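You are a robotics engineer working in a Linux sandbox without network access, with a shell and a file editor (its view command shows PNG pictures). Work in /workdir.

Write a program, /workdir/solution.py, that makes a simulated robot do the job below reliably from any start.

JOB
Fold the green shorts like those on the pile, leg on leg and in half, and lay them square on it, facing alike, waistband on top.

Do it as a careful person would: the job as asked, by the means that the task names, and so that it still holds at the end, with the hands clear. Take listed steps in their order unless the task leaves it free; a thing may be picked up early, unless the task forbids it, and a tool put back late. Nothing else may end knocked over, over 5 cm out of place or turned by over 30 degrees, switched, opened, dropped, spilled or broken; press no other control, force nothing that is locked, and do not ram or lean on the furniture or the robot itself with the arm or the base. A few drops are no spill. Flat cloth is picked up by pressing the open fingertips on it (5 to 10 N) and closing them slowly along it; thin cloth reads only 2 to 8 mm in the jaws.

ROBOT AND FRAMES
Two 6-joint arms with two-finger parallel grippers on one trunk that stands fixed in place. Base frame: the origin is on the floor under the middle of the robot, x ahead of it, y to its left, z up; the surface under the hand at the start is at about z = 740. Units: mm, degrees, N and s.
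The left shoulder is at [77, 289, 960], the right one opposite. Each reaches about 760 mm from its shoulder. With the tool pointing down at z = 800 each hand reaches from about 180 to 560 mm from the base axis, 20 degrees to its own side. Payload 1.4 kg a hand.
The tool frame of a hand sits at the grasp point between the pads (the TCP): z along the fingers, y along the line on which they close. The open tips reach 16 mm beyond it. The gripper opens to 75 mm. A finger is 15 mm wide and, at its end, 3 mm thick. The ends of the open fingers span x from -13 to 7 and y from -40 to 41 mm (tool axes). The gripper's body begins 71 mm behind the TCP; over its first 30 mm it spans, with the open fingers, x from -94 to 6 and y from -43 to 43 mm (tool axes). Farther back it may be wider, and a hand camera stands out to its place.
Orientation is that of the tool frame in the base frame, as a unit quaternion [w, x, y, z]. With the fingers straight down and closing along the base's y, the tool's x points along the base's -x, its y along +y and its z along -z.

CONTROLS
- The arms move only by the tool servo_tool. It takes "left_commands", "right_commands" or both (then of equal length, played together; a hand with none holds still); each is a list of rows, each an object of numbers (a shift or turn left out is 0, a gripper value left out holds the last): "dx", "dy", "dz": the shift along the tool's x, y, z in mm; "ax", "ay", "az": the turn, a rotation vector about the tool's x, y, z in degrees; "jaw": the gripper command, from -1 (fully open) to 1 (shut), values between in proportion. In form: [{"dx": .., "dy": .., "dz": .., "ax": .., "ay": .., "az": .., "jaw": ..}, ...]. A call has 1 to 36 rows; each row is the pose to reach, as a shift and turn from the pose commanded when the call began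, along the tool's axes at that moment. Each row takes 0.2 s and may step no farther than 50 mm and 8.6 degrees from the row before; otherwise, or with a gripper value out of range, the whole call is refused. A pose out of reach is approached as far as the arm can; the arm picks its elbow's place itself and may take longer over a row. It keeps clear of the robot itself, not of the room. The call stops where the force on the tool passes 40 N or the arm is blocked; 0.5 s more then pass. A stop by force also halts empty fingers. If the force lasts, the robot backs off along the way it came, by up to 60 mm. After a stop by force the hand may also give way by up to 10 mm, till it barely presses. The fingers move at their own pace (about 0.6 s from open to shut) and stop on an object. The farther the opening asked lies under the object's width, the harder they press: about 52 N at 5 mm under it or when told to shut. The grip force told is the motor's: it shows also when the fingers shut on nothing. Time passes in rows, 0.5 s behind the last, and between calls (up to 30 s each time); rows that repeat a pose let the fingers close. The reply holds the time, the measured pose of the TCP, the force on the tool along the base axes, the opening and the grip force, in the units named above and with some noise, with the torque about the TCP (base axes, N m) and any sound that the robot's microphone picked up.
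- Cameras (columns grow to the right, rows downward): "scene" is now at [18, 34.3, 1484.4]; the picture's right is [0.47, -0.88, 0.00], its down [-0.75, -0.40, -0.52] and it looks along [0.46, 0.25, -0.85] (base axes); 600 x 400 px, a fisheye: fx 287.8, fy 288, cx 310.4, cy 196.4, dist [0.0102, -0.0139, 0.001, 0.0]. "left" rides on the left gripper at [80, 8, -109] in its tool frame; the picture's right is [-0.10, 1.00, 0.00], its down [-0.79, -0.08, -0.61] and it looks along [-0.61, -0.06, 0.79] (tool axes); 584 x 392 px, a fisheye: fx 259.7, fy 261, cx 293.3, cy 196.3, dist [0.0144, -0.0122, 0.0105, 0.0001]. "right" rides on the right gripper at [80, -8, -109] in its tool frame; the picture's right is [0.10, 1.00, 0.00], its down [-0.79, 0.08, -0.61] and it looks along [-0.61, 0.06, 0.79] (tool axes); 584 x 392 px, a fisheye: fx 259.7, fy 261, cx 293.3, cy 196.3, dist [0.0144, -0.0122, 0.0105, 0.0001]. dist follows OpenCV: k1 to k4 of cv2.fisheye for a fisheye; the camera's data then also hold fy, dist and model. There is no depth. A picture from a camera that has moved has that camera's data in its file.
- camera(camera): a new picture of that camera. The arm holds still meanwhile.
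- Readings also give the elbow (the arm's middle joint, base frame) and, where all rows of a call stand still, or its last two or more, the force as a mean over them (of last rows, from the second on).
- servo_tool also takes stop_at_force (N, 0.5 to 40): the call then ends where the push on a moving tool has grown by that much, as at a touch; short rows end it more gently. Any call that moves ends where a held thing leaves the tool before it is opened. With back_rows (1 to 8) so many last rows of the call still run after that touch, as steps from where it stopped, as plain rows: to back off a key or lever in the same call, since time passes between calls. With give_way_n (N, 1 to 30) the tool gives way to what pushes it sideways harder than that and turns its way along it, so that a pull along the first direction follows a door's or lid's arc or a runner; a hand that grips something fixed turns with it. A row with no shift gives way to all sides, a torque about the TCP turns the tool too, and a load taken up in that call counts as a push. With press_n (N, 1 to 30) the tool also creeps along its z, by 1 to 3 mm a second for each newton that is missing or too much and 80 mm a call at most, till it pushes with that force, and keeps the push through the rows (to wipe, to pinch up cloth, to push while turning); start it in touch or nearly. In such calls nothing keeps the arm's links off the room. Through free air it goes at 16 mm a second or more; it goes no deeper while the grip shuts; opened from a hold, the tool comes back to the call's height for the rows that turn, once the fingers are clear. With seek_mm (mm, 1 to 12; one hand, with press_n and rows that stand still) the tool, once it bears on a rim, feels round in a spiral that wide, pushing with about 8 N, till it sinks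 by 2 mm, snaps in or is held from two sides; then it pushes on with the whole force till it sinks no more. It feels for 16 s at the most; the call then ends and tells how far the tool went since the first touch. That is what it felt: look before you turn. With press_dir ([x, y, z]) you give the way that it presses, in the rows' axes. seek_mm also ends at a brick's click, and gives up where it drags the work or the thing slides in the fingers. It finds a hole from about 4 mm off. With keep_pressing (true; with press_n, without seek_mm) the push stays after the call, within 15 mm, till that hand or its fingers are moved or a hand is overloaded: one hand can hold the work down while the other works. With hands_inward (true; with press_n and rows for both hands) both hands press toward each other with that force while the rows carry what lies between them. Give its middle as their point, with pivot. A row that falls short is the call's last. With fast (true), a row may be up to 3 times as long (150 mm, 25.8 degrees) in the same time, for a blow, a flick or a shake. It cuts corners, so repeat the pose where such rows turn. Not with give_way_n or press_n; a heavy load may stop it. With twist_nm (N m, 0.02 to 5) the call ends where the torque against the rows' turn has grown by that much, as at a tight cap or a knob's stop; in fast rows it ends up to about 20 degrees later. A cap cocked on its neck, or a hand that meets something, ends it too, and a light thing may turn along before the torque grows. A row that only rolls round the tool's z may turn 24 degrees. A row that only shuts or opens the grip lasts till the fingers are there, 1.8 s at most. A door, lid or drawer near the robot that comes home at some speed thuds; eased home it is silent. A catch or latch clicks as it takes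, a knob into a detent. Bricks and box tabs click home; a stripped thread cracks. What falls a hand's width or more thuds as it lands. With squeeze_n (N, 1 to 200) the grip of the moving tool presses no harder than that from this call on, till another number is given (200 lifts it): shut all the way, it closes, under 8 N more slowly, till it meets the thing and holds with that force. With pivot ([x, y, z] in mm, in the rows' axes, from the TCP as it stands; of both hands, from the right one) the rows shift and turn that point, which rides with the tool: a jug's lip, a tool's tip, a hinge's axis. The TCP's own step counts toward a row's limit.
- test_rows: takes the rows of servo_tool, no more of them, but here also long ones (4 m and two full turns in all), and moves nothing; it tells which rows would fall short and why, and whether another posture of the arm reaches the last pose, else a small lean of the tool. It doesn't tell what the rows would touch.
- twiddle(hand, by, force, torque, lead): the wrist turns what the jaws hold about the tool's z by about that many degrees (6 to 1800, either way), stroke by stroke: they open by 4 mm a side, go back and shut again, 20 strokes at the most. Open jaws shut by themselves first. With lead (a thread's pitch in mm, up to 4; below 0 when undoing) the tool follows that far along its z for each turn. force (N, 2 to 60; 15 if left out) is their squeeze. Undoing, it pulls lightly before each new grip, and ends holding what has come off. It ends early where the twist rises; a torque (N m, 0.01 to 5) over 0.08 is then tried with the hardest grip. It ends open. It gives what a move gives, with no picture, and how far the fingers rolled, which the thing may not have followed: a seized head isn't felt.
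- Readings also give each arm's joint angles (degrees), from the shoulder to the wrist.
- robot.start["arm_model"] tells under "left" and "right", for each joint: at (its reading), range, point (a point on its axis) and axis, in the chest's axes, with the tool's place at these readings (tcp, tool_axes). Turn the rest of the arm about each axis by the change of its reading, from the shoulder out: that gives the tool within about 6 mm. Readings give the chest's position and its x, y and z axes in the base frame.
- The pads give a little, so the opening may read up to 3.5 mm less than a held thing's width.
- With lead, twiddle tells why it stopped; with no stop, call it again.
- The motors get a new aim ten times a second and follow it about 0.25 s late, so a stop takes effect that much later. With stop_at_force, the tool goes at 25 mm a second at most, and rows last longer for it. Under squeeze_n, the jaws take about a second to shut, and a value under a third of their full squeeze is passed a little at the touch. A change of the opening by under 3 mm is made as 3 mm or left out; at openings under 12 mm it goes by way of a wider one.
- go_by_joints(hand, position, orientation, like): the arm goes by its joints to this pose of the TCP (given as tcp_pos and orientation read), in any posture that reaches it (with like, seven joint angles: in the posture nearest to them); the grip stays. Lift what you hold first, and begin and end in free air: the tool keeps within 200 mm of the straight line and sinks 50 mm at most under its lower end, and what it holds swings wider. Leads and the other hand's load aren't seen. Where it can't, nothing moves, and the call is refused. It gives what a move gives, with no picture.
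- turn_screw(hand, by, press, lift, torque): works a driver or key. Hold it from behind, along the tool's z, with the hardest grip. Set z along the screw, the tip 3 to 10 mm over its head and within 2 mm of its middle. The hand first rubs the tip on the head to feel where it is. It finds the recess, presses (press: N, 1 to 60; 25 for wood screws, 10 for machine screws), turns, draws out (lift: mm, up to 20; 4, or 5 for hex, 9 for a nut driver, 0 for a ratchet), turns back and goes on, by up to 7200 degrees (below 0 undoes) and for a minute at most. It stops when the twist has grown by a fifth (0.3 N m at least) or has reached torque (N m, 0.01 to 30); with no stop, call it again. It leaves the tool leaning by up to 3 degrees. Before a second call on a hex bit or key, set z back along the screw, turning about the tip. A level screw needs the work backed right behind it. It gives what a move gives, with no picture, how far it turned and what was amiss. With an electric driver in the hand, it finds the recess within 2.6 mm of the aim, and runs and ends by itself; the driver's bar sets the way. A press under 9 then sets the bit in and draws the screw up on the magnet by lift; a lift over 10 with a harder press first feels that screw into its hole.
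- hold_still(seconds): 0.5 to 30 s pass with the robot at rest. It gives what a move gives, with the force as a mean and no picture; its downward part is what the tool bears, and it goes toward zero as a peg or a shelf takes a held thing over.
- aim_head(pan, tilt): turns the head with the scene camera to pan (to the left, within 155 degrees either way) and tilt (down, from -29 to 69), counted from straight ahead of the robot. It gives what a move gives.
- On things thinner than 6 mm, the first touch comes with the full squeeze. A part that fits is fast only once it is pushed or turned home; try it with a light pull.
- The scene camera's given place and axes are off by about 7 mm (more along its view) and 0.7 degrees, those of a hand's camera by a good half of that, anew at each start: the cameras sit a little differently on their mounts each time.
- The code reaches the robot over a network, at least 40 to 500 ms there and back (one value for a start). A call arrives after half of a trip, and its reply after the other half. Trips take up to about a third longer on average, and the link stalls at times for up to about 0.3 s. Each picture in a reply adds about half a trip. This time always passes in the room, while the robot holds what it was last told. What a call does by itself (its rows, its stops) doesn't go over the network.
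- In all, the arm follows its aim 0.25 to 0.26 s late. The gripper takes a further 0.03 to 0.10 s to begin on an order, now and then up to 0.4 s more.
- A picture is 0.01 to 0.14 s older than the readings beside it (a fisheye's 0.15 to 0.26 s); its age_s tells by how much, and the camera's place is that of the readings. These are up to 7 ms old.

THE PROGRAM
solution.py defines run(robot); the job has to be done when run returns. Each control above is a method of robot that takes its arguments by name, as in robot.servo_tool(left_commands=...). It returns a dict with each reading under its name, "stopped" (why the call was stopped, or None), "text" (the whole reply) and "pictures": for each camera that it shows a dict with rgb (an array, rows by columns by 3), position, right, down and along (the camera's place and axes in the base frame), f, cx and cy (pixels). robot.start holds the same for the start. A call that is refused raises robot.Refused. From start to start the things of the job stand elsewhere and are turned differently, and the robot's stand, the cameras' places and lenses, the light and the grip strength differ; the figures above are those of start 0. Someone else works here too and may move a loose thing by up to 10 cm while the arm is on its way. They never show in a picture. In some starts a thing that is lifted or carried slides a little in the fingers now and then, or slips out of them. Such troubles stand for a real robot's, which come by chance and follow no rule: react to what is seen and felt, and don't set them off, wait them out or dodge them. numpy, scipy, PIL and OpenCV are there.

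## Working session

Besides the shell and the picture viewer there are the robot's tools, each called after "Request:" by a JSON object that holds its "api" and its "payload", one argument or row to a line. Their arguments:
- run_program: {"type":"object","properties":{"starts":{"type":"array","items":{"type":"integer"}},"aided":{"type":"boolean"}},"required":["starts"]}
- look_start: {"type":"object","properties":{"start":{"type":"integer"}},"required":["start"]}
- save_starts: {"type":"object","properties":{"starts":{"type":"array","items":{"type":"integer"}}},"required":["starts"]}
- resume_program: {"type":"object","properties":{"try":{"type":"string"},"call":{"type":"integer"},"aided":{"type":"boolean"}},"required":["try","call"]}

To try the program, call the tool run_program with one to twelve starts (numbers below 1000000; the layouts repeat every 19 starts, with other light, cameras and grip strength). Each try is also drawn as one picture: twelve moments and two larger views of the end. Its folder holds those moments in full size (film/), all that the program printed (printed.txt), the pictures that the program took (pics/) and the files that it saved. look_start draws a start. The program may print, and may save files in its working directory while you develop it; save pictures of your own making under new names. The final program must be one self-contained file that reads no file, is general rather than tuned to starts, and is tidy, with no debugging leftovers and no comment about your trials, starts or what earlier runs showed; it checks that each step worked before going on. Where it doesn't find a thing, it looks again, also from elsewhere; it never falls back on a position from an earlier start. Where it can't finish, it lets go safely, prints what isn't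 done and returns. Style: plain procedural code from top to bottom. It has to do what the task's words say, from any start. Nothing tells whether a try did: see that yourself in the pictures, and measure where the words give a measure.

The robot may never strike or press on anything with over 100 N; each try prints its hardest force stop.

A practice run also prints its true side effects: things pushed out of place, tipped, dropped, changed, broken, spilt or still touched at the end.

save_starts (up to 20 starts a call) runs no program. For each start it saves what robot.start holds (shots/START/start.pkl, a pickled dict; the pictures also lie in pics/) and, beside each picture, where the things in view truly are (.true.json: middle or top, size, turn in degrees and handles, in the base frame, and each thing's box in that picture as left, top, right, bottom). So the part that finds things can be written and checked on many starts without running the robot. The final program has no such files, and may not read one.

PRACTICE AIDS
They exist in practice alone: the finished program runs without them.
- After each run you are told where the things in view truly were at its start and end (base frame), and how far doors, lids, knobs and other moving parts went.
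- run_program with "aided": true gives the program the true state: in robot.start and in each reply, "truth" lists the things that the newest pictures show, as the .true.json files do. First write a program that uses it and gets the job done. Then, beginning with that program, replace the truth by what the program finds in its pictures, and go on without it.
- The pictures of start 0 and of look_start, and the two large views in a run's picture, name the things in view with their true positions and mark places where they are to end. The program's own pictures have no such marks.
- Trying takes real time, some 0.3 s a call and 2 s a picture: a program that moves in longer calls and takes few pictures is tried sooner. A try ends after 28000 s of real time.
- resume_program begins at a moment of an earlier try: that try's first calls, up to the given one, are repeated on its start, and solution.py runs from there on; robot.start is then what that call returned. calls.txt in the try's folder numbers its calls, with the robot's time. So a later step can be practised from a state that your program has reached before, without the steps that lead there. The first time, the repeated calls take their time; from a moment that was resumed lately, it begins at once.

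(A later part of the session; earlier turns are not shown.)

View /workdir/dev/a.png

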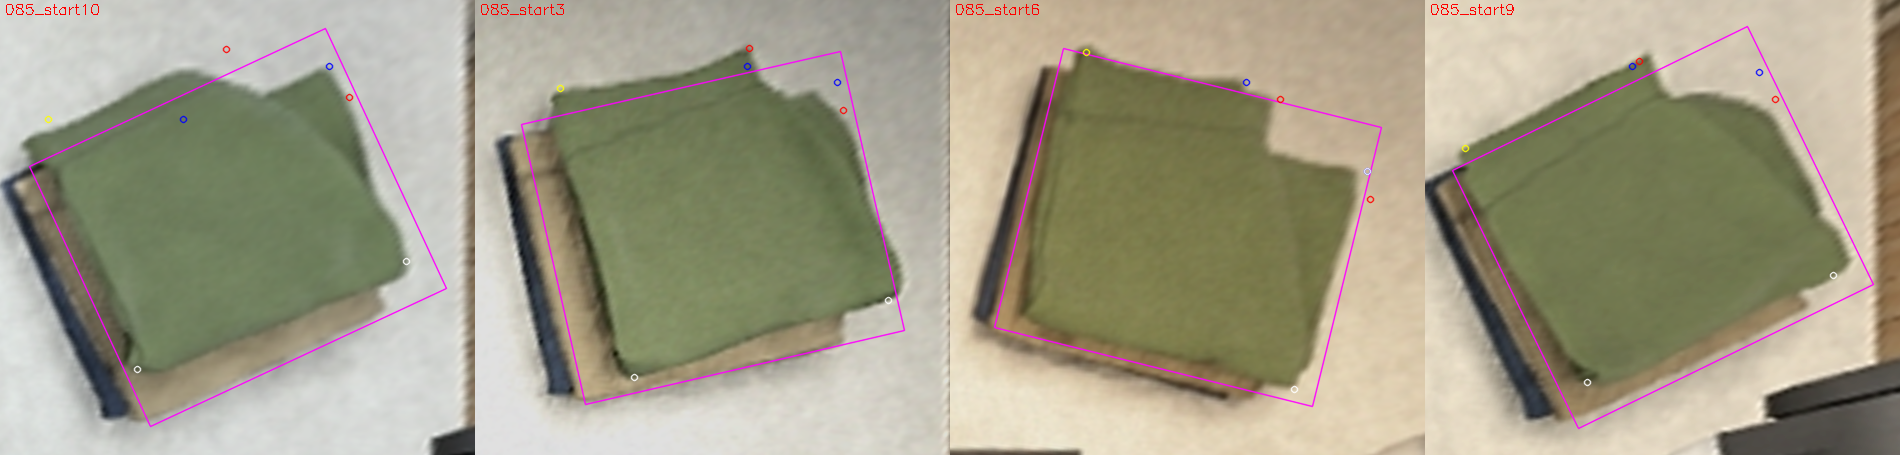

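```bash
cd /workdir; ls; wc -l src/*.py; cat src/a_head.py
```

```text
dev
pics
runs
shots
solution.py
src
start0
   63 src/a_head.py
  268 src/b_see.py
  243 src/c_move.py
  394 src/d_steps.py
  968 total
"""Folds the green shorts leg on leg and in half, and lays them square on the pile.

Lengths are in mm and angles in degrees, in the base frame. A garment's own frame has
"along" toward its waistband and "across" to the left of that.
"""
import contextlib
import re

import cv2
import numpy as np
from scipy.ndimage import gaussian_filter1d, map_coordinates
from scipy.optimize import least_squares
from scipy.spatial import cKDTree
from scipy.spatial.transform import Rotation
from scipy.stats import theilslopes

HANDS = ("left", "right")
UP = np.array([0., 0., 1.])
DOWN = np.diag([-1., 1., -1.])
TABLE = 740.
PIECE = 16.                                     # thickness of a folded garment
TIP = 16.                                       # from the grasp point to the fingertips
PLATE = {"front": 154., "back": -70., "side": 401., "top": 900.}   # the robot's own base plate
FOOT = {"left": np.array([60., 300., 960.]), "right": np.array([60., -300., 960.])}
JOINT_RANGE = np.array([[-140, 165], [-80, 112], [36, 168], [-82, 82], [20, 160], [-112, 112]], float)
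JOINT_STIFFNESS = np.array([80, 80, 80, 10, 10, 10]) * 1000.       # N mm per radian
HEM_GRIP, WAIST_GRIP = 52., 55.                 # how far inside the hem and the waist the centre line is pinched
TOP_LEG_LEAD = 4.                               # the upper leg lands farther out; the pinch is set toward it by this much
CRIMP = 200.                                    # how far below the waist the centre seam is crimped
HEM_X, TUG = 255., 35.                          # the held hems are drawn back to this x, and by this much at least
LEFT_REACH = 618.                               # how far from its foot the left hand can press
FOLD_ROLL, FOLD_SHRINK = 18., 29.               # the second fold gains this much length as it rolls out, and loses this much width
FOLD_INSET = {"left": 28., "right": 46.}        # how far inside the edges it is pinched
TOW_DIAGONAL, TOW_ARM = -129., 200.             # a towed bundle trails its corner at this angle and distance
TOW_STRETCH = np.array([-12., -15.])            # how far the grip moves from the opposite corner as it is lowered
TOW_SKEW = 2.3                                  # the waistband and crease are turned this much against the bundle as a whole

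state = {}


class Failed(Exception):
    """A step that could not be done."""


def unit(heading):
    return np.array([np.cos(np.radians(heading)), np.sin(np.radians(heading)), 0.])


def heading_of(v):
    return np.degrees(np.arctan2(v[1], v[0]))


def place(frame, along, across, z=TABLE):
    """The point with these coordinates in a frame (origin, heading), at height z."""
    origin, heading = frame
    return np.append((origin + along * unit(heading) + across * unit(heading + 90))[:2], z)


def own(frame, points):
    """The coordinates (along, across) of points in a frame (origin, heading)."""
    origin, heading = frame
    return (points - origin) @ unit(heading), (points - origin) @ unit(heading + 90)
```

```bash
cd /workdir; cat src/d_steps.py | head -420
```

```text
# ---------------------------------------------------------------- the job

def find(measure, name):
    """Measures something in the head camera's picture; where that fails, looks again with the head turned."""
    found = measure(look("scene"))
    if found is None:
        for pan, tilt in ((-20, 60), (20, 60), (0, 66)):
            state["reading"] = state["robot"].aim_head(pan=pan, tilt=tilt)
            found = measure(look("scene"))
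            if found is not None:
                break
        state["reading"] = state["robot"].aim_head(pan=0, tilt=58)
    if found is None:
        raise Failed(f"{name} could not be made out")
    return found


def pile_in(pic):
    points = pile_outline(pic)
    if len(points) < 100:
        return None
    frame, length, width = box_of(points, 0, 45)
    if not (200 < length < 350 and 230 < width < 400):
        return None
    return {"frame": frame, "length": length, "width": width, "outline": np.stack(own(frame, points), 1)}


def followed(pile, pic):
    """Sets the pile's frame anew where the part of it that is in view shows that it has been moved."""
    points = pile_outline(pic)[::3]
    along, across = own(pile["frame"], points)
    if ((abs(along) > pile["length"] / 2 + 12) | (abs(across) > pile["width"] / 2 + 15)).sum() > 6:
        edge, (origin, heading) = cKDTree(pile["outline"]), pile["frame"]

        def misfit(v):
            return np.minimum(edge.query(np.stack(own((origin + [v[0], v[1], 0], heading + v[2]), points), 1))[0], 15)

        shifts = np.arange(-110., 111, 10)
        best = min(([x, y, turn] for x in shifts for y in shifts for turn in range(-20, 21, 5)), key=lambda v: misfit(v).sum())
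        best = least_squares(misfit, best, loss="cauchy", f_scale=3, x_scale=[3, 3, 1]).x
        if misfit(best).mean() < 0.8 * misfit(np.zeros(3)).mean():
            pile["frame"] = origin + [best[0], best[1], 0], heading + best[2]
    return pile


def leg_on_leg_in(pic):
    points = on_plane(pic, green_rim(pic), TABLE + 13)
    if len(points) < 100:
        return None
    frame = corner_of(points[points[:, 0] > points[:, 0].max() - 300], 8, 25)
    along, across = own(frame, points)
    return {"frame": frame, "outline": points, "length": -np.percentile(along, 5), "width": -np.percentile(across[along < -380], 1)}


def get_ready():
    state["reading"] = state["robot"].aim_head(pan=0, tilt=58)
    park(*HANDS)
    state["mount"]["scene"] = head_error(look("scene"))


def bring_within_reach():
    """Draws the open shorts sideways by a hip till the left arm will reach their waist. Returns them as they lie then."""
    for _ in range(4):
        shorts = find(open_shorts, "the open shorts")
        heading = shorts["frame"][1]
        waist = place((shorts["waist"], heading), min(HEM_X - shorts["hem"][0], -TUG), 0)
        y = waist[1]
        if np.linalg.norm((waist - FOOT["left"])[:2]) < LEFT_REACH + 10 and max(y, shorts["hem"][1]) < 190:
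            return shorts
        hand, side = ("left", 1) if y < 85 else ("right", -1)
        hip = place(shorts["frame"], -0.52 * shorts["length"], side * 0.36 * shorts["width"], TABLE + 2)
        draw(hand, hip, np.clip(side * (85 - y), 45, 170) * unit(heading + side * 90), 0, 0)
        park(hand)
    raise Failed("the shorts could not be brought within reach")


def crimp_seam(shorts):
    """Pinches a ridge into the centre seam above the crotch, for the fold to follow. Returns whether it did."""
    heading = shorts["frame"][1]

    def seam():
        return seam_offset(look("left"), (place((read("left")[0], heading), 0, 0, TABLE + 4), heading), (-55, -14), 50)

    pose = reach("left", place(shorts["frame"], -CRIMP, 0, TABLE + 2), heading, free=(12, 50, 0))
    swing({"left": raised(pose, 70)}, jaw=75)
    calibrate("left")
    offset = seam()
    if offset is None or abs(offset) > 28:
        return False
    pose = pose[0] + (offset - 4) * unit(heading + 90), pose[1]
    if not pinch({"left": pose}, 40, lambda hand: (seam() or 0) * unit(heading + 90), 3):
        return False
    set_jaws(["left"], 20)
    move({"left": [raised(state["aim"]["left"], 80)]})
    park("left")
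    return True


def both_legs_follow(tip, heading):
    """Lifts the pinched hems and tugs them back; a leg that isn't held stays behind."""
    before = hem_edges(look("right"), (read("right")[0], heading))
    move({"right": [reach("right", place((tip, heading), along, 0, TABLE + 45), heading, -5, side)
                    for along, side in ((0, 10), (-TUG, 38))]}, step=25)
    return holds("right") and not (hem_edges(look("right"), (read("right")[0], heading)) - before > 0.65 * TUG).any()


def take_hems(shorts):
    """Draws the legs together with the right hand's fingertips and pinches up both at their inner edges. Returns whether it did."""
    heading = shorts["frame"][1]

    def pose_at(point, along=0, across=0):
        return reach("right", place((point, heading), along, across, TABLE + 2), heading, free=(12, 50, 0))

    pose = pose_at(shorts["hem"])
    swing({"right": raised(pose, 70)}, jaw=75)
    calibrate("right")
    slit = slit_near(look("right"), (shorts["hem"] + 6 * UP, heading))
    if slit is None or np.hypot(*slit[:2]) > 32 or abs(slit[2] - shorts["gap"]) > 15:
        return False
    for _ in range(9):
        pose = press({"right": pose}, 75)["right"]
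        slit = slit_near(look("right"), (read("right")[0], heading))
        if slit is None:
            break
        along, across, gap = slit
        if gap < 8 and abs(across) < 3 and abs(along) < 12:
            shut({"right": pose})
            if state["reading"]["right_width"] > 3:
                if both_legs_follow(pose[0], heading):
                    return True
                pose = pose_at(pose[0], -TUG)
            reopen({"right": pose}, 75)
        elif gap >= 8 and abs(across) + gap / 2 < 34 and abs(along) < 20:
            set_jaws(["right"], 75 - min(gap - 3, 56))
        lift_off({"right": pose})
        tip, turn = pose_at(pose[0], along if abs(along) > 6 else 0, across)
        pose = tip, pose[1] if tip[0] > 285 else turn
    lift_off({"right": pose})
    return False


def take_waist(spot, heading):
    """Pinches up the centre seam with the left hand, where it meets the waistband."""
    spot = spot - max(np.linalg.norm((spot - FOOT["left"])[:2]) - LEFT_REACH, 0) * unit(heading) + 2 * UP
    swing({"left": raised(reach("left", spot, heading, free=(12, 50, 0)), 60)}, jaw=75)
    calibrate("left")
    below = place((read("left")[0], heading), 0, 0, TABLE + 6)
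    seam = centre_seam(look("left"), (below, heading))
    if seam is not None:
        spot = place((spot, heading), 0, seam + own((spot, heading), below)[1] - TOP_LEG_LEAD, spot[2])
    pose = reach("left", spot, heading, free=(12, 50, 0))
    if not pinch({"left": pose}, 44, lambda hand: -own((spot, heading), read(hand)[0])[1] * unit(heading + 90), 4):
        raise Failed("the waist could not be pinched up")


def check_grips(hands, what):
    if not all(map(holds, hands)):
        raise Failed(f"the shorts slipped from the fingers {what}")


def persist(step, failure):
    """Tries a step on the open shorts, each time after a new look with the hands clear. Returns the shorts as last seen."""
    for _ in range(3):
        shorts = bring_within_reach()
        if step(shorts):
            return shorts
        park(*HANDS)
    raise Failed(failure)


def fold_leg_on_leg():
    """Takes the shorts by their centre line, at the hems and the waist, and lays them leg on leg."""
    persist(crimp_seam, "the centre seam could not be crimped")
    shorts = persist(take_hems, "the hems could not be pinched up")
    heading, tip = shorts["frame"][1], state["aim"]["right"][0]
    if tip[0] > HEM_X:
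        move({"right": [reach("right", place((tip, heading), HEM_X - tip[0], 0, tip[2]), heading, -5, 38)]}, step=25)
    take_waist(place((shorts["waist"], heading), own((shorts["hem"], heading), read("right")[0])[0], 0), heading)
    lay_leg_on_leg()


def lay_leg_on_leg():
    """Lifts the held shorts till their halves hang together, and lays them down to the left, trailing all the way."""
    waist, hem = (read(hand)[0] * [1, 1, 0] for hand in HANDS)
    span = np.linalg.norm(waist - hem)

    def carry(stations, step):
        """Each station: the waist's grip, the centre line's heading and slack, the hem's height, and how both hands tip sideways."""
        ways = {"left": [], "right": []}
        for tip, line, slack, height, left_side, right_side in stations:
            ways["left"].append(reach("left", tip, min(line, 12), 30, left_side))
            ways["right"].append(reach("right", place((np.array(tip), line), slack - span, 0, height), min(line, 12), -8, right_side))
        move(ways, step)

    line, top = heading_of(waist - hem), np.array([604., -10., 0.])
    carry([(waist + 800 * UP - 6 * unit(line), line, 16, 830, -12, 38),
           (0.7 * waist + 0.3 * top + 900 * UP, 0.7 * line + 6, 16, 930, -30, 35),
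           (top + 985 * UP, 18, 16, 1035, -35, 25)], 35)
    check_grips(HANDS, "as they were lifted")
    carry([((604, -8, 932), 18, 16, 992, -35, 15), ((610, 80, 892), 16, 15, 942, -35, 15), ((616, 153, 860), 14, 14, 900, -35, 15),
           ((620, 203, 835), 12.5, 12, 865, -35, 15), ((623, 275, 790), 11, 9, 805, -35, 15), ((624, 305, 765), 10, 6, 765, -30, 15)], 25)
    set_jaws(HANDS, 36)
    waist, hem = (state["aim"][hand][0] + 33 * unit(100) for hand in HANDS)
    move({"left": [reach("left", waist, 9, 30, -25), reach("left", waist + 85 * UP, 9, 30, -10)],
          "right": [reach("right", hem, 9, -8, 15), reach("right", hem + 85 * UP + 10 * unit(-80), 9, -8, 20)]}, step=25)
    park(*HANDS)


def flatten_crease():
    """Draws the slack out of the crease on either side of the crotch, and pats the crease flat."""
    frame = find(leg_on_leg_in, "the shorts, folded leg on leg")["frame"]
    for along, across in ((-330, -22), (-230, -5)):
        draw("left", place(frame, along, across, TABLE + 3), 30 * unit(frame[1] + 90), frame[1] - 90, 30)
    park("left")
    frame = find(leg_on_leg_in, "the shorts, folded leg on leg")["frame"]
    spots = [(along, -10) for along in np.linspace(-20, -275, 6)] + [(-370, -40), (-425, -52)]
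    pat("left", [place(frame, *spot, TABLE + 2) for spot in spots], frame[1])
    park("left")


def fold_line(folded, pile):
    """The frame at the middle of the fold that gives the pile's size; a slant of the fold swings the hems outward."""
    frame = waist_corner(folded["outline"], folded["frame"]) or folded["frame"]
    along, across = own(frame, folded["outline"])
    width = -np.percentile(across[along < -380], 1)
    slant = np.clip((pile["width"] + FOLD_SHRINK - width) / 330, 0.02, 0.07)
    return place(frame, FOLD_ROLL - pile["length"], -130), frame[1] - np.degrees(slant)


def fold_in_half(pile):
    """Lifts the shorts along the fold line and lays them down toward the robot, waistband on top.

    The right hand keeps its hold on the fold.
    """
    folded = find(leg_on_leg_in, "the shorts, folded leg on leg")
    if not (430 < folded["length"] < 520 and 265 < folded["width"] < 350):
        raise Failed("the shorts do not lie leg on leg")
    frame = fold_line(folded, pile)
    heading, (along, across) = frame[1], own(frame, folded["outline"])
    right_edge, left_edge = np.percentile(across[abs(along) < 25], [20, 80])
    spots = {"left": place(frame, 0, left_edge - FOLD_INSET["left"], TABLE + 4),
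             "right": place(frame, 0, right_edge + FOLD_INSET["right"], TABLE + 4)}
    poses, errors = {}, {}
    for hand, lean in (("left", 18), ("right", -18)):
        pose = reach(hand, spots[hand], heading - 90, lean, free=(12, 50, 0))
        swing({hand: raised(pose, 110)})
        move({hand: [raised(pose, 80)]}, jaw=70)
        error = tip_error(look(hand), read(hand)[0], folded["outline"])
        errors[hand] = np.zeros(3) if error is None else error[:3]
        poses[hand] = pose[0] - errors[hand] * [1, 1, 0], pose[1]

    def miss(hand):
        off = spots[hand] - read(hand)[0] - errors[hand]
        return off @ unit(heading) * unit(heading) + 0.6 * off @ unit(heading + 90) * unit(heading + 90)

    if not pinch(poses, 70, miss, 4.5):
        raise Failed("the fold could not be pinched up")
    left, right = (read(hand)[0] * [1, 1, 0] for hand in HANDS)
    span = np.linalg.norm(left - right)

    def carry(stations, step):
        """Each station: the left grip, the garment's heading, the hands' tip sideways, their leans and their slack."""
        ways = {"left": [], "right": []}
        for tip, line, side, left_lean, right_lean, pull in stations:
            ways["left"].append(reach("left", tip, line - 90, left_lean, side))
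            ways["right"].append(reach("right", np.array(tip) + (span + pull) * unit(line - 90), line - 90, right_lean, side))
        move(ways, step)

    line = heading_of(left - right) - 90
    carry([(left + 830 * UP, line, 0, 18, -15, 5), (left + [0, -8, 930], line + 1, 0, 16, -8, 10),
           (left + [30, -28, 1040], line + 4, 15, 14, 0, 15), ((570, 150, 1045), 18, 35, 12, 6, 22)], 35)
    check_grips(HANDS, "as they were lifted")
    carry([((560, 147, 1005), 18, 35, 12, 6, 22), ((529, 105, 965), 18, 35, 12, 6, 22), ((464, 84, 920), 18, 35, 12, 6, 22),
           ((378, 72, 865), 18, 30, 12, 6, 22), ((313, 67, 815), 18, 20, 18, -3, 22), ((260, 60, 768), 18, 10, 18, -3, 22)], 25)
    let_go({"left": 22 * unit(198) + 8 * unit(108)})
    park("left")
    check_grips(["right"], "as they were laid down")


def bundle_in(pic, pile, guess):
    """The folded shorts: their frame at the corner between waistband and crease, and their outline."""
    points = draped_outline(pic, followed(pile, pic))
    frame = waist_corner(points, corner_of(points, guess, 20)) if len(points) > 80 else None
    return frame and {"frame": frame, "outline": points}


def tow_path(tip, heading, steering, distance):
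    """Where the grip and the heading go when the bundle trails a grip that is pulled off its diagonal by these angles."""
    path, stride = [], distance / len(steering) / 3
    for angle in steering:
        for _ in range(3):
            tip = tip + stride * unit(heading + TOW_DIAGONAL + angle)
            heading = heading + np.degrees(stride * np.sin(np.radians(angle)) / TOW_ARM)
        path.append((tip, heading))
    return path


def tow_plan(tip, heading, goal, goal_heading):
    """The path that brings the grip to its goal with the bundle turned right, steering least at the end."""
    count = int(np.clip(np.linalg.norm(goal - tip) / 30, 1, 14))
    farthest = max(570, np.linalg.norm((goal - FOOT["right"])[:2]))

    def misfit(v):
        path = tow_path(tip, heading, v[:-1], v[-1])
        beyond = [max(0, np.linalg.norm((p - FOOT["right"])[:2]) - farthest) for p, _ in path]
        middle = place(path[-1], 110, 120) - place((goal, goal_heading), 110, 120)
        weights = 0.03 + 0.6 * np.exp(-v[-1] * np.linspace(1, 0, count) / 100) * min(1, v[-1] / 400)
        return [*middle[:2], 3 * (path[-1][1] - goal_heading), *v[:-1] * weights, *np.diff(v[:-1]) * 0.04, *beyond, 0.01 * v[-1]]

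    v = least_squares(misfit, [*np.zeros(count), np.linalg.norm(goal - tip) + 1], x_scale=[10] * count + [50],
                      bounds=([-60] * count + [0], [60] * count + [2000])).x
    return tow_path(tip, heading, v[:-1], v[-1]), v[-1]


def lay_on_pile(pile):
    """Draws the folded shorts by their corner onto the pile, steering by the head camera.

    While they hang across the pile's edge only their heading is taken from the pictures.
    """
    heading, left_to_go, lag = 18., 1000., np.zeros(3)
    for _ in range(18):
        corner, seen = find(lambda pic: bundle_in(pic, pile, heading), "the folded shorts")["frame"]
        tip = read("right")[0] * [1, 1, 0]
        heading += (seen - heading) * (1 if left_to_go > 190 else 0.6)
        if left_to_go > 190:
            grip = own((corner, heading), tip) + TOW_STRETCH
        elif left_to_go < 5:
            grip = own((corner, heading), tip)
        goal = place(pile["frame"], pile["length"] / 2 + 2, pile["width"] / 2, 0), pile["frame"][1] + TOW_SKEW
        path, distance = tow_plan(tip, heading, place(goal, *grip, 0), goal[1])
        if distance < 6 and left_to_go < 5:
            break
        way = []
        for i, (point, heading) in enumerate(path[:int(np.ceil(len(path) / 4))]):
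            left_to_go = distance * (1 - (i + 1) / len(path))
            high = np.clip((left_to_go - 30) / 110, 0, 1)
            way.append(reach("right", point + (TABLE + 2 * PIECE + 25 + 35 * high) * UP + lag, heading - 90, 0, 14 + 11 * high))
        move({"right": way})
        check_grips(["right"], "on their way to the pile")
        lag = np.clip(state["aim"]["right"][0] - read("right")[0], -20, 20)
    let_go({"right": 22 * unit(heading + 180)})
    park("right")


def flatten_bundle(pile):
    """Pats the crease and the fold flat."""
    bundle = find(lambda pic: bundle_in(pic, pile, pile["frame"][1]), "the folded shorts")
    frame, height = bundle["frame"], TABLE + 2 * PIECE + 5
    along, across = own(frame, bundle["outline"])

    def fold(at):
        return along[abs(across - at) < 30].min(initial=0) + 14

    pat("right", [place(frame, at, -17, height) for at in np.linspace(-25, fold(-40) + 8, 5)], frame[1])
    pat("right", [place(frame, fold(at), at, height) for at in np.linspace(-70, -235, 4)], frame[1] - 90)
    park("right")


def check_result(pile):
    """Measures the folded shorts against the pile."""
    along, across = own(pile["frame"], find(lambda pic: bundle_in(pic, pile, pile["frame"][1]), "the folded shorts")["outline"])
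    beyond = np.array([np.percentile(sign * values, 99) - pile[size] / 2
                       for values, size in ((along, "length"), (across, "width")) for sign in (1, -1)])
    if max(*abs(beyond), *abs(beyond[::2] + beyond[1::2])) > 25:
        raise Failed(f"the shorts are not square on the pile: their edges lie {beyond.round()} mm beyond it (far, near, left, right)")


def set_down():
    """Lowers what the hands still hold, lets go and takes them clear."""
    hands = [hand for hand in HANDS if state["reading"][hand + "_width"] < 25]
    move({hand: [raised(state["aim"][hand], min(0, TABLE + 2 * PIECE + 25 - state["aim"][hand][0][2]))] for hand in hands if holds(hand)})
    set_jaws(hands, 50)
    move({hand: [raised(state["aim"][hand], 70)] for hand in hands})
    park(*HANDS)


def run(robot):
    state.update(robot=robot, reading=robot.start, adrift=set(), mount={camera: np.zeros(6) for camera in (*HANDS, "scene")})
    state["aim"] = {hand: read(hand) for hand in HANDS}
    try:
        get_ready()
        fold_leg_on_leg()
        flatten_crease()
        pile = find(pile_in, "the pile")
        fold_in_half(pile)
        lay_on_pile(pile)
        flatten_bundle(pile)
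        check_result(pile)
        print("Done: the shorts lie folded on the pile.")
    except (Failed, robot.Refused) as trouble:
        print("Not done:", trouble)
        with contextlib.suppress(Failed, robot.Refused):
            set_down()
```

```bash
cd /workdir; cat src/d_steps.py | tail -n +421
```

```text
(no output)
```

```bash
cd /workdir; cat src/b_see.py
```

```text
# ---------------------------------------------------------------- pictures

def project(pic, points):
    d = np.asarray(points, float) - pic["position"]
    x, y = d @ pic["right"], d @ pic["down"]
    r = np.hypot(x, y) + 1e-9
    t = np.arctan2(r, d @ pic["along"])
    t = t * np.polyval([*pic["dist"][::-1], 1], t ** 2)
    return np.stack([pic["cx"] + pic["f"] * t * x / r, pic["cy"] + pic["fy"] * t * y / r], -1)


def rays(pic, pixels):
    a, b = (pixels[..., 0] - pic["cx"]) / pic["f"], (pixels[..., 1] - pic["cy"]) / pic["fy"]
    t = bent = np.hypot(a, b) + 1e-9
    for _ in range(6):
        t = bent / np.polyval([*pic["dist"][::-1], 1], t ** 2)
    local = np.stack([a * np.sin(t) / bent, b * np.sin(t) / bent, np.cos(t)], -1)
    return local @ np.array([pic["right"], pic["down"], pic["along"]])


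def on_plane(pic, pixels, z):
    d = rays(pic, pixels)
    return pic["position"] + d * ((z - pic["position"][2]) / np.minimum(d[..., 2], -1e-3))[..., None]


def remounted(pic, error):
    """The picture with its camera shifted by error[:3] and turned by error[3:], in the camera's axes."""
    axes = np.array([pic["right"], pic["down"], pic["along"]]).T
    right, down, along = (axes @ Rotation.from_rotvec(error[3:], degrees=True).as_matrix()).T
    return dict(pic, position=pic["position"] + axes @ error[:3], right=right, down=down, along=along)


def sample(image, pixels):
    return map_coordinates(np.asarray(image, np.float32), [pixels[..., 1], pixels[..., 0]], order=1, mode="nearest")


def steepest(image, lines):
    """On each line of pixels: where the image rises most, and by how much."""
    rise = gaussian_filter1d(sample(image, lines), 3, axis=1, order=1, mode="nearest")
    return lines[np.arange(len(lines)), rise.argmax(1)], 10 * rise.max(1)


def tints(pic):
    """Greenness, warmth and lightness of each pixel, against the picture's own white."""
    rgb = cv2.GaussianBlur(pic["rgb"].astype(np.float32), (0, 0), 0.8) + 4
    pale = np.where(rgb.max(2) < 250, rgb.min(2), 0)
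    r, g, b = np.log(rgb / np.median(rgb[pale >= np.percentile(pale, 92)], axis=0)).transpose(2, 0, 1)
    return (g - r) + 0.63 * (g - b), (g - b) - 0.63 * (g - r), np.exp((r + g + b) / 3)


def blobs(mask, share):
    """The connected parts of a mask that have at least this share of the largest one's area."""
    mask = cv2.morphologyEx(mask.astype(np.uint8), cv2.MORPH_OPEN, np.ones((3, 3), np.uint8))
    _, labels, stats, _ = cv2.connectedComponentsWithStats(mask)
    areas = np.append(0, stats[1:, cv2.CC_STAT_AREA])
    return (areas >= max(share * areas.max(), 60))[labels]


def green_mask(pic):
    green, _, light = tints(pic)
    mask = (green > 0.16) & (light > 0.2)
    if mask.any():
        mask &= light > 0.5 * np.median(light[mask])
    return blobs(mask, 0.1)


def rim(mask, image, least):
    """The pixels, to a fraction, where the masked thing ends with a rise of the image."""
    contours = cv2.findContours(mask.astype(np.uint8), cv2.RETR_LIST, cv2.CHAIN_APPROX_NONE)[0]
    if not contours:
        return np.zeros((0, 2))
    at = np.vstack(contours)[:, 0]
    outward = -np.stack(np.gradient(cv2.GaussianBlur(mask.astype(np.float32), (0, 0), 1.5))[::-1], -1)[at[:, 1], at[:, 0]]
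    outward /= np.linalg.norm(outward, axis=1, keepdims=True) + 1e-9
    pixels, rise = steepest(image, at[:, None] + outward[:, None] * np.arange(-2.5, 4, 0.25)[:, None])
    return pixels[rise > least * np.percentile(rise, 75)]


def green_rim(pic):
    rgb = pic["rgb"].astype(np.float32)
    return rim(green_mask(pic), rgb[..., 0] + rgb[..., 2], 0.25)


def head_error(pic):
    """How the head camera sits on its mount, from the edges of the robot's base plate."""
    front, back, side, top = PLATE.values()
    edges = [((front, y), (1, 0)) for y in np.linspace(-390, 390, 40)]
    for s in (-1, 1):
        edges += [((back, s * y), (-1, 0)) for y in np.linspace(250, 390, 10)]
        edges += [((x, s * side), (0, s)) for x in (*np.linspace(-60, 10, 8), 122, 128, 134, 140)]
    points, normals = np.array([(*p, top) for p, _ in edges]), np.array([(*n, 0) for _, n in edges])
    error = np.zeros(6)
    for span in (24, 6):
        lines = project(remounted(pic, error), points[:, None] + normals[:, None] * np.arange(-span, span, 0.4)[:, None])
        pixels, _ = steepest(pic["rgb"].mean(2), lines)
        error = least_squares(lambda e: np.append(((on_plane(remounted(pic, e), pixels, top) - points) * normals).sum(1) / 1.5,
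                                                  e / [4, 4, 8, 0.45, 0.45, 0.45]), error, loss="soft_l1").x
    return error


def outer_line(values):
    """Where the outermost dense row of these coordinates lies, and how many of them it holds."""
    grid = np.percentile(values, 98) + np.arange(-16, 3, 0.5)
    weight = np.exp(-0.5 * ((values - grid[:, None]) / 2.5) ** 2).sum(1)
    return grid[weight.argmax()], weight.max()


def corner_of(points, guess, span):
    """The frame at the square corner of an outline whose edges face about this heading and to the left of it."""
    fits = [(outer_line(points @ unit(h)), outer_line(points @ unit(h + 90)), h) for h in guess + np.arange(-span, span, 0.5)]
    (far, _), (left, _), heading = max(fits, key=lambda f: f[0][1] + f[1][1])
    return far * unit(heading) + left * unit(heading + 90), heading


def waist_corner(points, frame):
    """A corner's frame, turned halfway to the run of the waistband and set on the outline's outer edges, or None."""
    along, across = own(frame, points)
    waist, crease = (along > -35) & (across < -25) & (across > -170), (across > -35) & (along > -235)
    if min(waist.sum(), crease.sum()) < 8:
        return None
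    frame = frame[0], frame[1] - np.degrees(np.arctan(theilslopes(along[waist], across[waist])[0])) / 2
    along, across = own(frame, points)
    return place(frame, np.median(along[waist]), np.percentile(across[crease], 80), 0), frame[1]


def pile_mask(pic):
    """The pile's top piece: warm-coloured, and lying on the table to the right."""
    green, warm, light = tints(pic)
    x, y, _ = on_plane(pic, np.stack(np.meshgrid(*map(np.arange, green.shape[::-1])), -1), TABLE + 2 * PIECE).transpose(2, 0, 1)
    near = (x > 130) & (x < 720) & (y < -150) & (y > -1000)
    ground = np.median(warm[near & (abs(green) < 0.1) & (warm < 0.2) & (light > 0.5)])
    mask = blobs((warm > ground + 0.13) & (abs(green) < 0.13) & (light > 0.35), 0)
    count, labels = cv2.connectedComponents(mask.astype(np.uint8))
    return blobs((np.bincount(labels[near], minlength=count) > 0.95 * np.bincount(labels.ravel()))[labels] & mask, 0.1)


def pile_outline(pic):
    rgb = pic["rgb"].astype(np.float32)
    return on_plane(pic, rim(pile_mask(pic), rgb[..., 2] - rgb[..., 0], 0.25), TABLE + PIECE + 2)


def draped_outline(pic, pile):
    """The outline of the folded shorts, which lie on the table, on the pile or across its edge."""
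    pixels = rim(green_mask(pic), -tints(pic)[0], 0.2)
    points = on_plane(pic, pixels, TABLE + 10)
    for share in np.linspace(0, 1, 17):
        higher = on_plane(pic, pixels, TABLE + 10 + 2 * PIECE * share)
        along, across = own(pile["frame"], higher)
        beside = np.hypot((abs(along) - pile["length"] / 2).clip(0), (abs(across) - pile["width"] / 2).clip(0))
        points[beside <= 60 * (1 - share)] = higher[beside <= 60 * (1 - share)]
    return points


def box_of(points, guess, span):
    """The frame at the middle of a folded garment's outline, with its length and width."""
    def straightness(heading):
        return sum(outer_line(points @ unit(heading + side))[1] for side in (0, 90, 180))
    heading = max(guess + np.arange(-span, span, 0.5), key=straightness)
    far, left, near = (outer_line(points @ unit(heading + side))[0] for side in (0, 90, 180))
    right = np.percentile(points @ unit(heading - 90), 99)
    return ((far - near) / 2 * unit(heading) + (left - right) / 2 * unit(heading + 90), heading), far + near, left + right


def leg_gap(points, frame, along):
    """The middle and width of the gap between the legs at this level; no width where none is seen."""
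    a, c = own(frame, points)
    c = np.sort(c[(abs(a - along) < 15) & (abs(c) < 70)])
    if len(c) < 6:
        return 0., 0.
    split = (c[1] + c[-2]) / 2
    left, right = np.median(c[c >= split]), np.median(c[c <= split])
    return (left + right) / 2, left - right


def open_shorts(pic):
    """Shorts that lie open: their frame at the middle of the waist, length, width, and the gap between the legs."""
    points = on_plane(pic, green_rim(pic), TABLE + 6)
    if len(points) < 150:
        return None
    heading = 0.
    for _ in range(2):
        left, right = (points[np.argmax(points @ unit(heading + side))] for side in (40, -40))
        heading = heading_of(left - right) - 90
    frame = (left + right) / 2, heading
    along, across = own(frame, points)
    length = -np.percentile(along[abs(across) < 130], 5)
    middle, gap = leg_gap(points, frame, HEM_GRIP - length)
    if not (350 < length < 650 and 280 < np.linalg.norm(left - right) < 520 and abs(heading) < 35):
        return None
    return {"frame": frame, "length": length, "width": np.ptp(across), "gap": gap,
            "hem": place(frame, HEM_GRIP - length, middle), "waist": place(frame, -WAIST_GRIP, 0)}


def slit_near(pic, frame):
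    """From a frame's origin to the point between the legs where the hems are pinched: along, across, and the gap there."""
    points = on_plane(pic, green_rim(pic), frame[0][2])
    along, across = own(frame, points)
    hems = along[(abs(abs(across) - 70) < 28) & (abs(along + HEM_GRIP) < 45)]
    if len(hems) < 10:
        return None
    return np.median(hems) + HEM_GRIP, *leg_gap(points, frame, -8)


def hem_edges(pic, frame):
    """How far ahead of a frame's origin the left and the right hem lie; nan for one that isn't seen."""
    along, across = own(frame, on_plane(pic, rim(green_mask(pic), -tints(pic)[0], 0.2), TABLE + 6))
    hems = [along[(abs(across - side) < 28) & (abs(along + 90) < 110)] for side in (70, -70)]
    return np.array([np.percentile(hem, 10) if len(hem) > 5 else np.nan for hem in hems])


def seam_offset(pic, frame, stretch, span):
    """How far to the left of a frame's origin a thin dark seam runs, over this stretch along it, or None."""
    along, across = np.meshgrid(np.arange(*stretch), np.arange(-span, span, 0.5), indexing="ij")
    grey = np.log(cv2.GaussianBlur(pic["rgb"].mean(2), (0, 0), 0.7) + 4)
    best = (0., None)
    for slant in np.arange(-0.3, 0.31, 0.02):
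        points = frame[0] + along[..., None] * unit(frame[1]) + (across + slant * along)[..., None] * unit(frame[1] + 90)
        profile = sample(grey, project(pic, points)).mean(0)
        depth = np.minimum(profile[:-14], profile[14:]) - profile[7:-7]
        best = max(best, (depth.max(), across[0, 7 + depth.argmax()]), key=lambda b: b[0])
    return best[1] if best[0] > 0.02 else None


def centre_seam(pic, frame):
    """How far to the left of a frame's origin the centre seam meets the waistband, or None."""
    band = seam_offset(pic, (frame[0], frame[1] - 90), (-60, 60), 60)
    return None if band is None else seam_offset(pic, (frame[0] + band * unit(frame[1]), frame[1]), (-24, -5), 35)


def hand_error(pic, pose):
    """How a hand's camera sits on its mount, from where it sees the tips of the open fingers."""
    tip, turn = pose
    light = tints(pic)[2]
    seen, expected = [], []
    for side in (-39.7, 39.7):
        x, y = np.meshgrid(np.arange(28, -25, -0.5), side + np.arange(-15, 15, 0.25), indexing="ij")
        pixels = project(pic, tip + np.stack([x, y, 0 * x], -1) @ turn.T)
        shade = sample(light, pixels)
        dark = shade < (np.percentile(shade, 3) + np.percentile(shade[:15], 20)) / 2
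        row = min(np.argmax(dark.sum(1) >= 8) + 2, len(dark) - 1)
        if row < 5 or not 6 <= dark[row].sum() <= 40:
            return None
        seen.append(pixels[row][dark[row]].mean(0))
        expected.append(tip + turn @ [4.3, side, 0])
    fit = least_squares(lambda e: np.append((project(remounted(pic, e), expected) - seen) / 0.8, e / [3, 3, 5, 0.3, 0.3, 0.3]), np.zeros(6))
    return fit.x if fit.cost < 12 else None


def tip_error(pic, tip, outline):
    """How far the fingertips truly lie from their reading: fits the hand's view of the cloth to the head's outline of it."""
    sights = rays(pic, green_rim(pic))
    sights = sights[sights[:, 2] < -0.4][::3]
    if len(sights) < 40:
        return None
    joined = np.linalg.norm(np.diff(outline, axis=0), axis=1) < 10
    edge = cKDTree(np.linspace(outline[:-1][joined], outline[1:][joined], 6, endpoint=False).reshape(-1, 3))

    def distances(error):
        turn = Rotation.from_rotvec(error[3:], degrees=True).as_matrix()
        eye, d = tip + error[:3] + turn @ (pic["position"] - tip), sights @ turn.T
        return edge.query(eye + d * ((outline[0, 2] - eye[2]) / d[:, 2])[:, None])[0] * sights[:, 2] ** 2

    error = np.zeros(6)
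    for scale in (10, 4, 1.5):
        error = least_squares(lambda e: np.append(np.sqrt(np.log1p((distances(e) / scale) ** 2)) * 0.5, e / [10, 10, 5, 3, 3, 3]),
                              error, x_scale=[3, 3, 3, 1, 1, 1], max_nfev=25).x
    return error if np.median(distances(error)) < 2.5 else None
```

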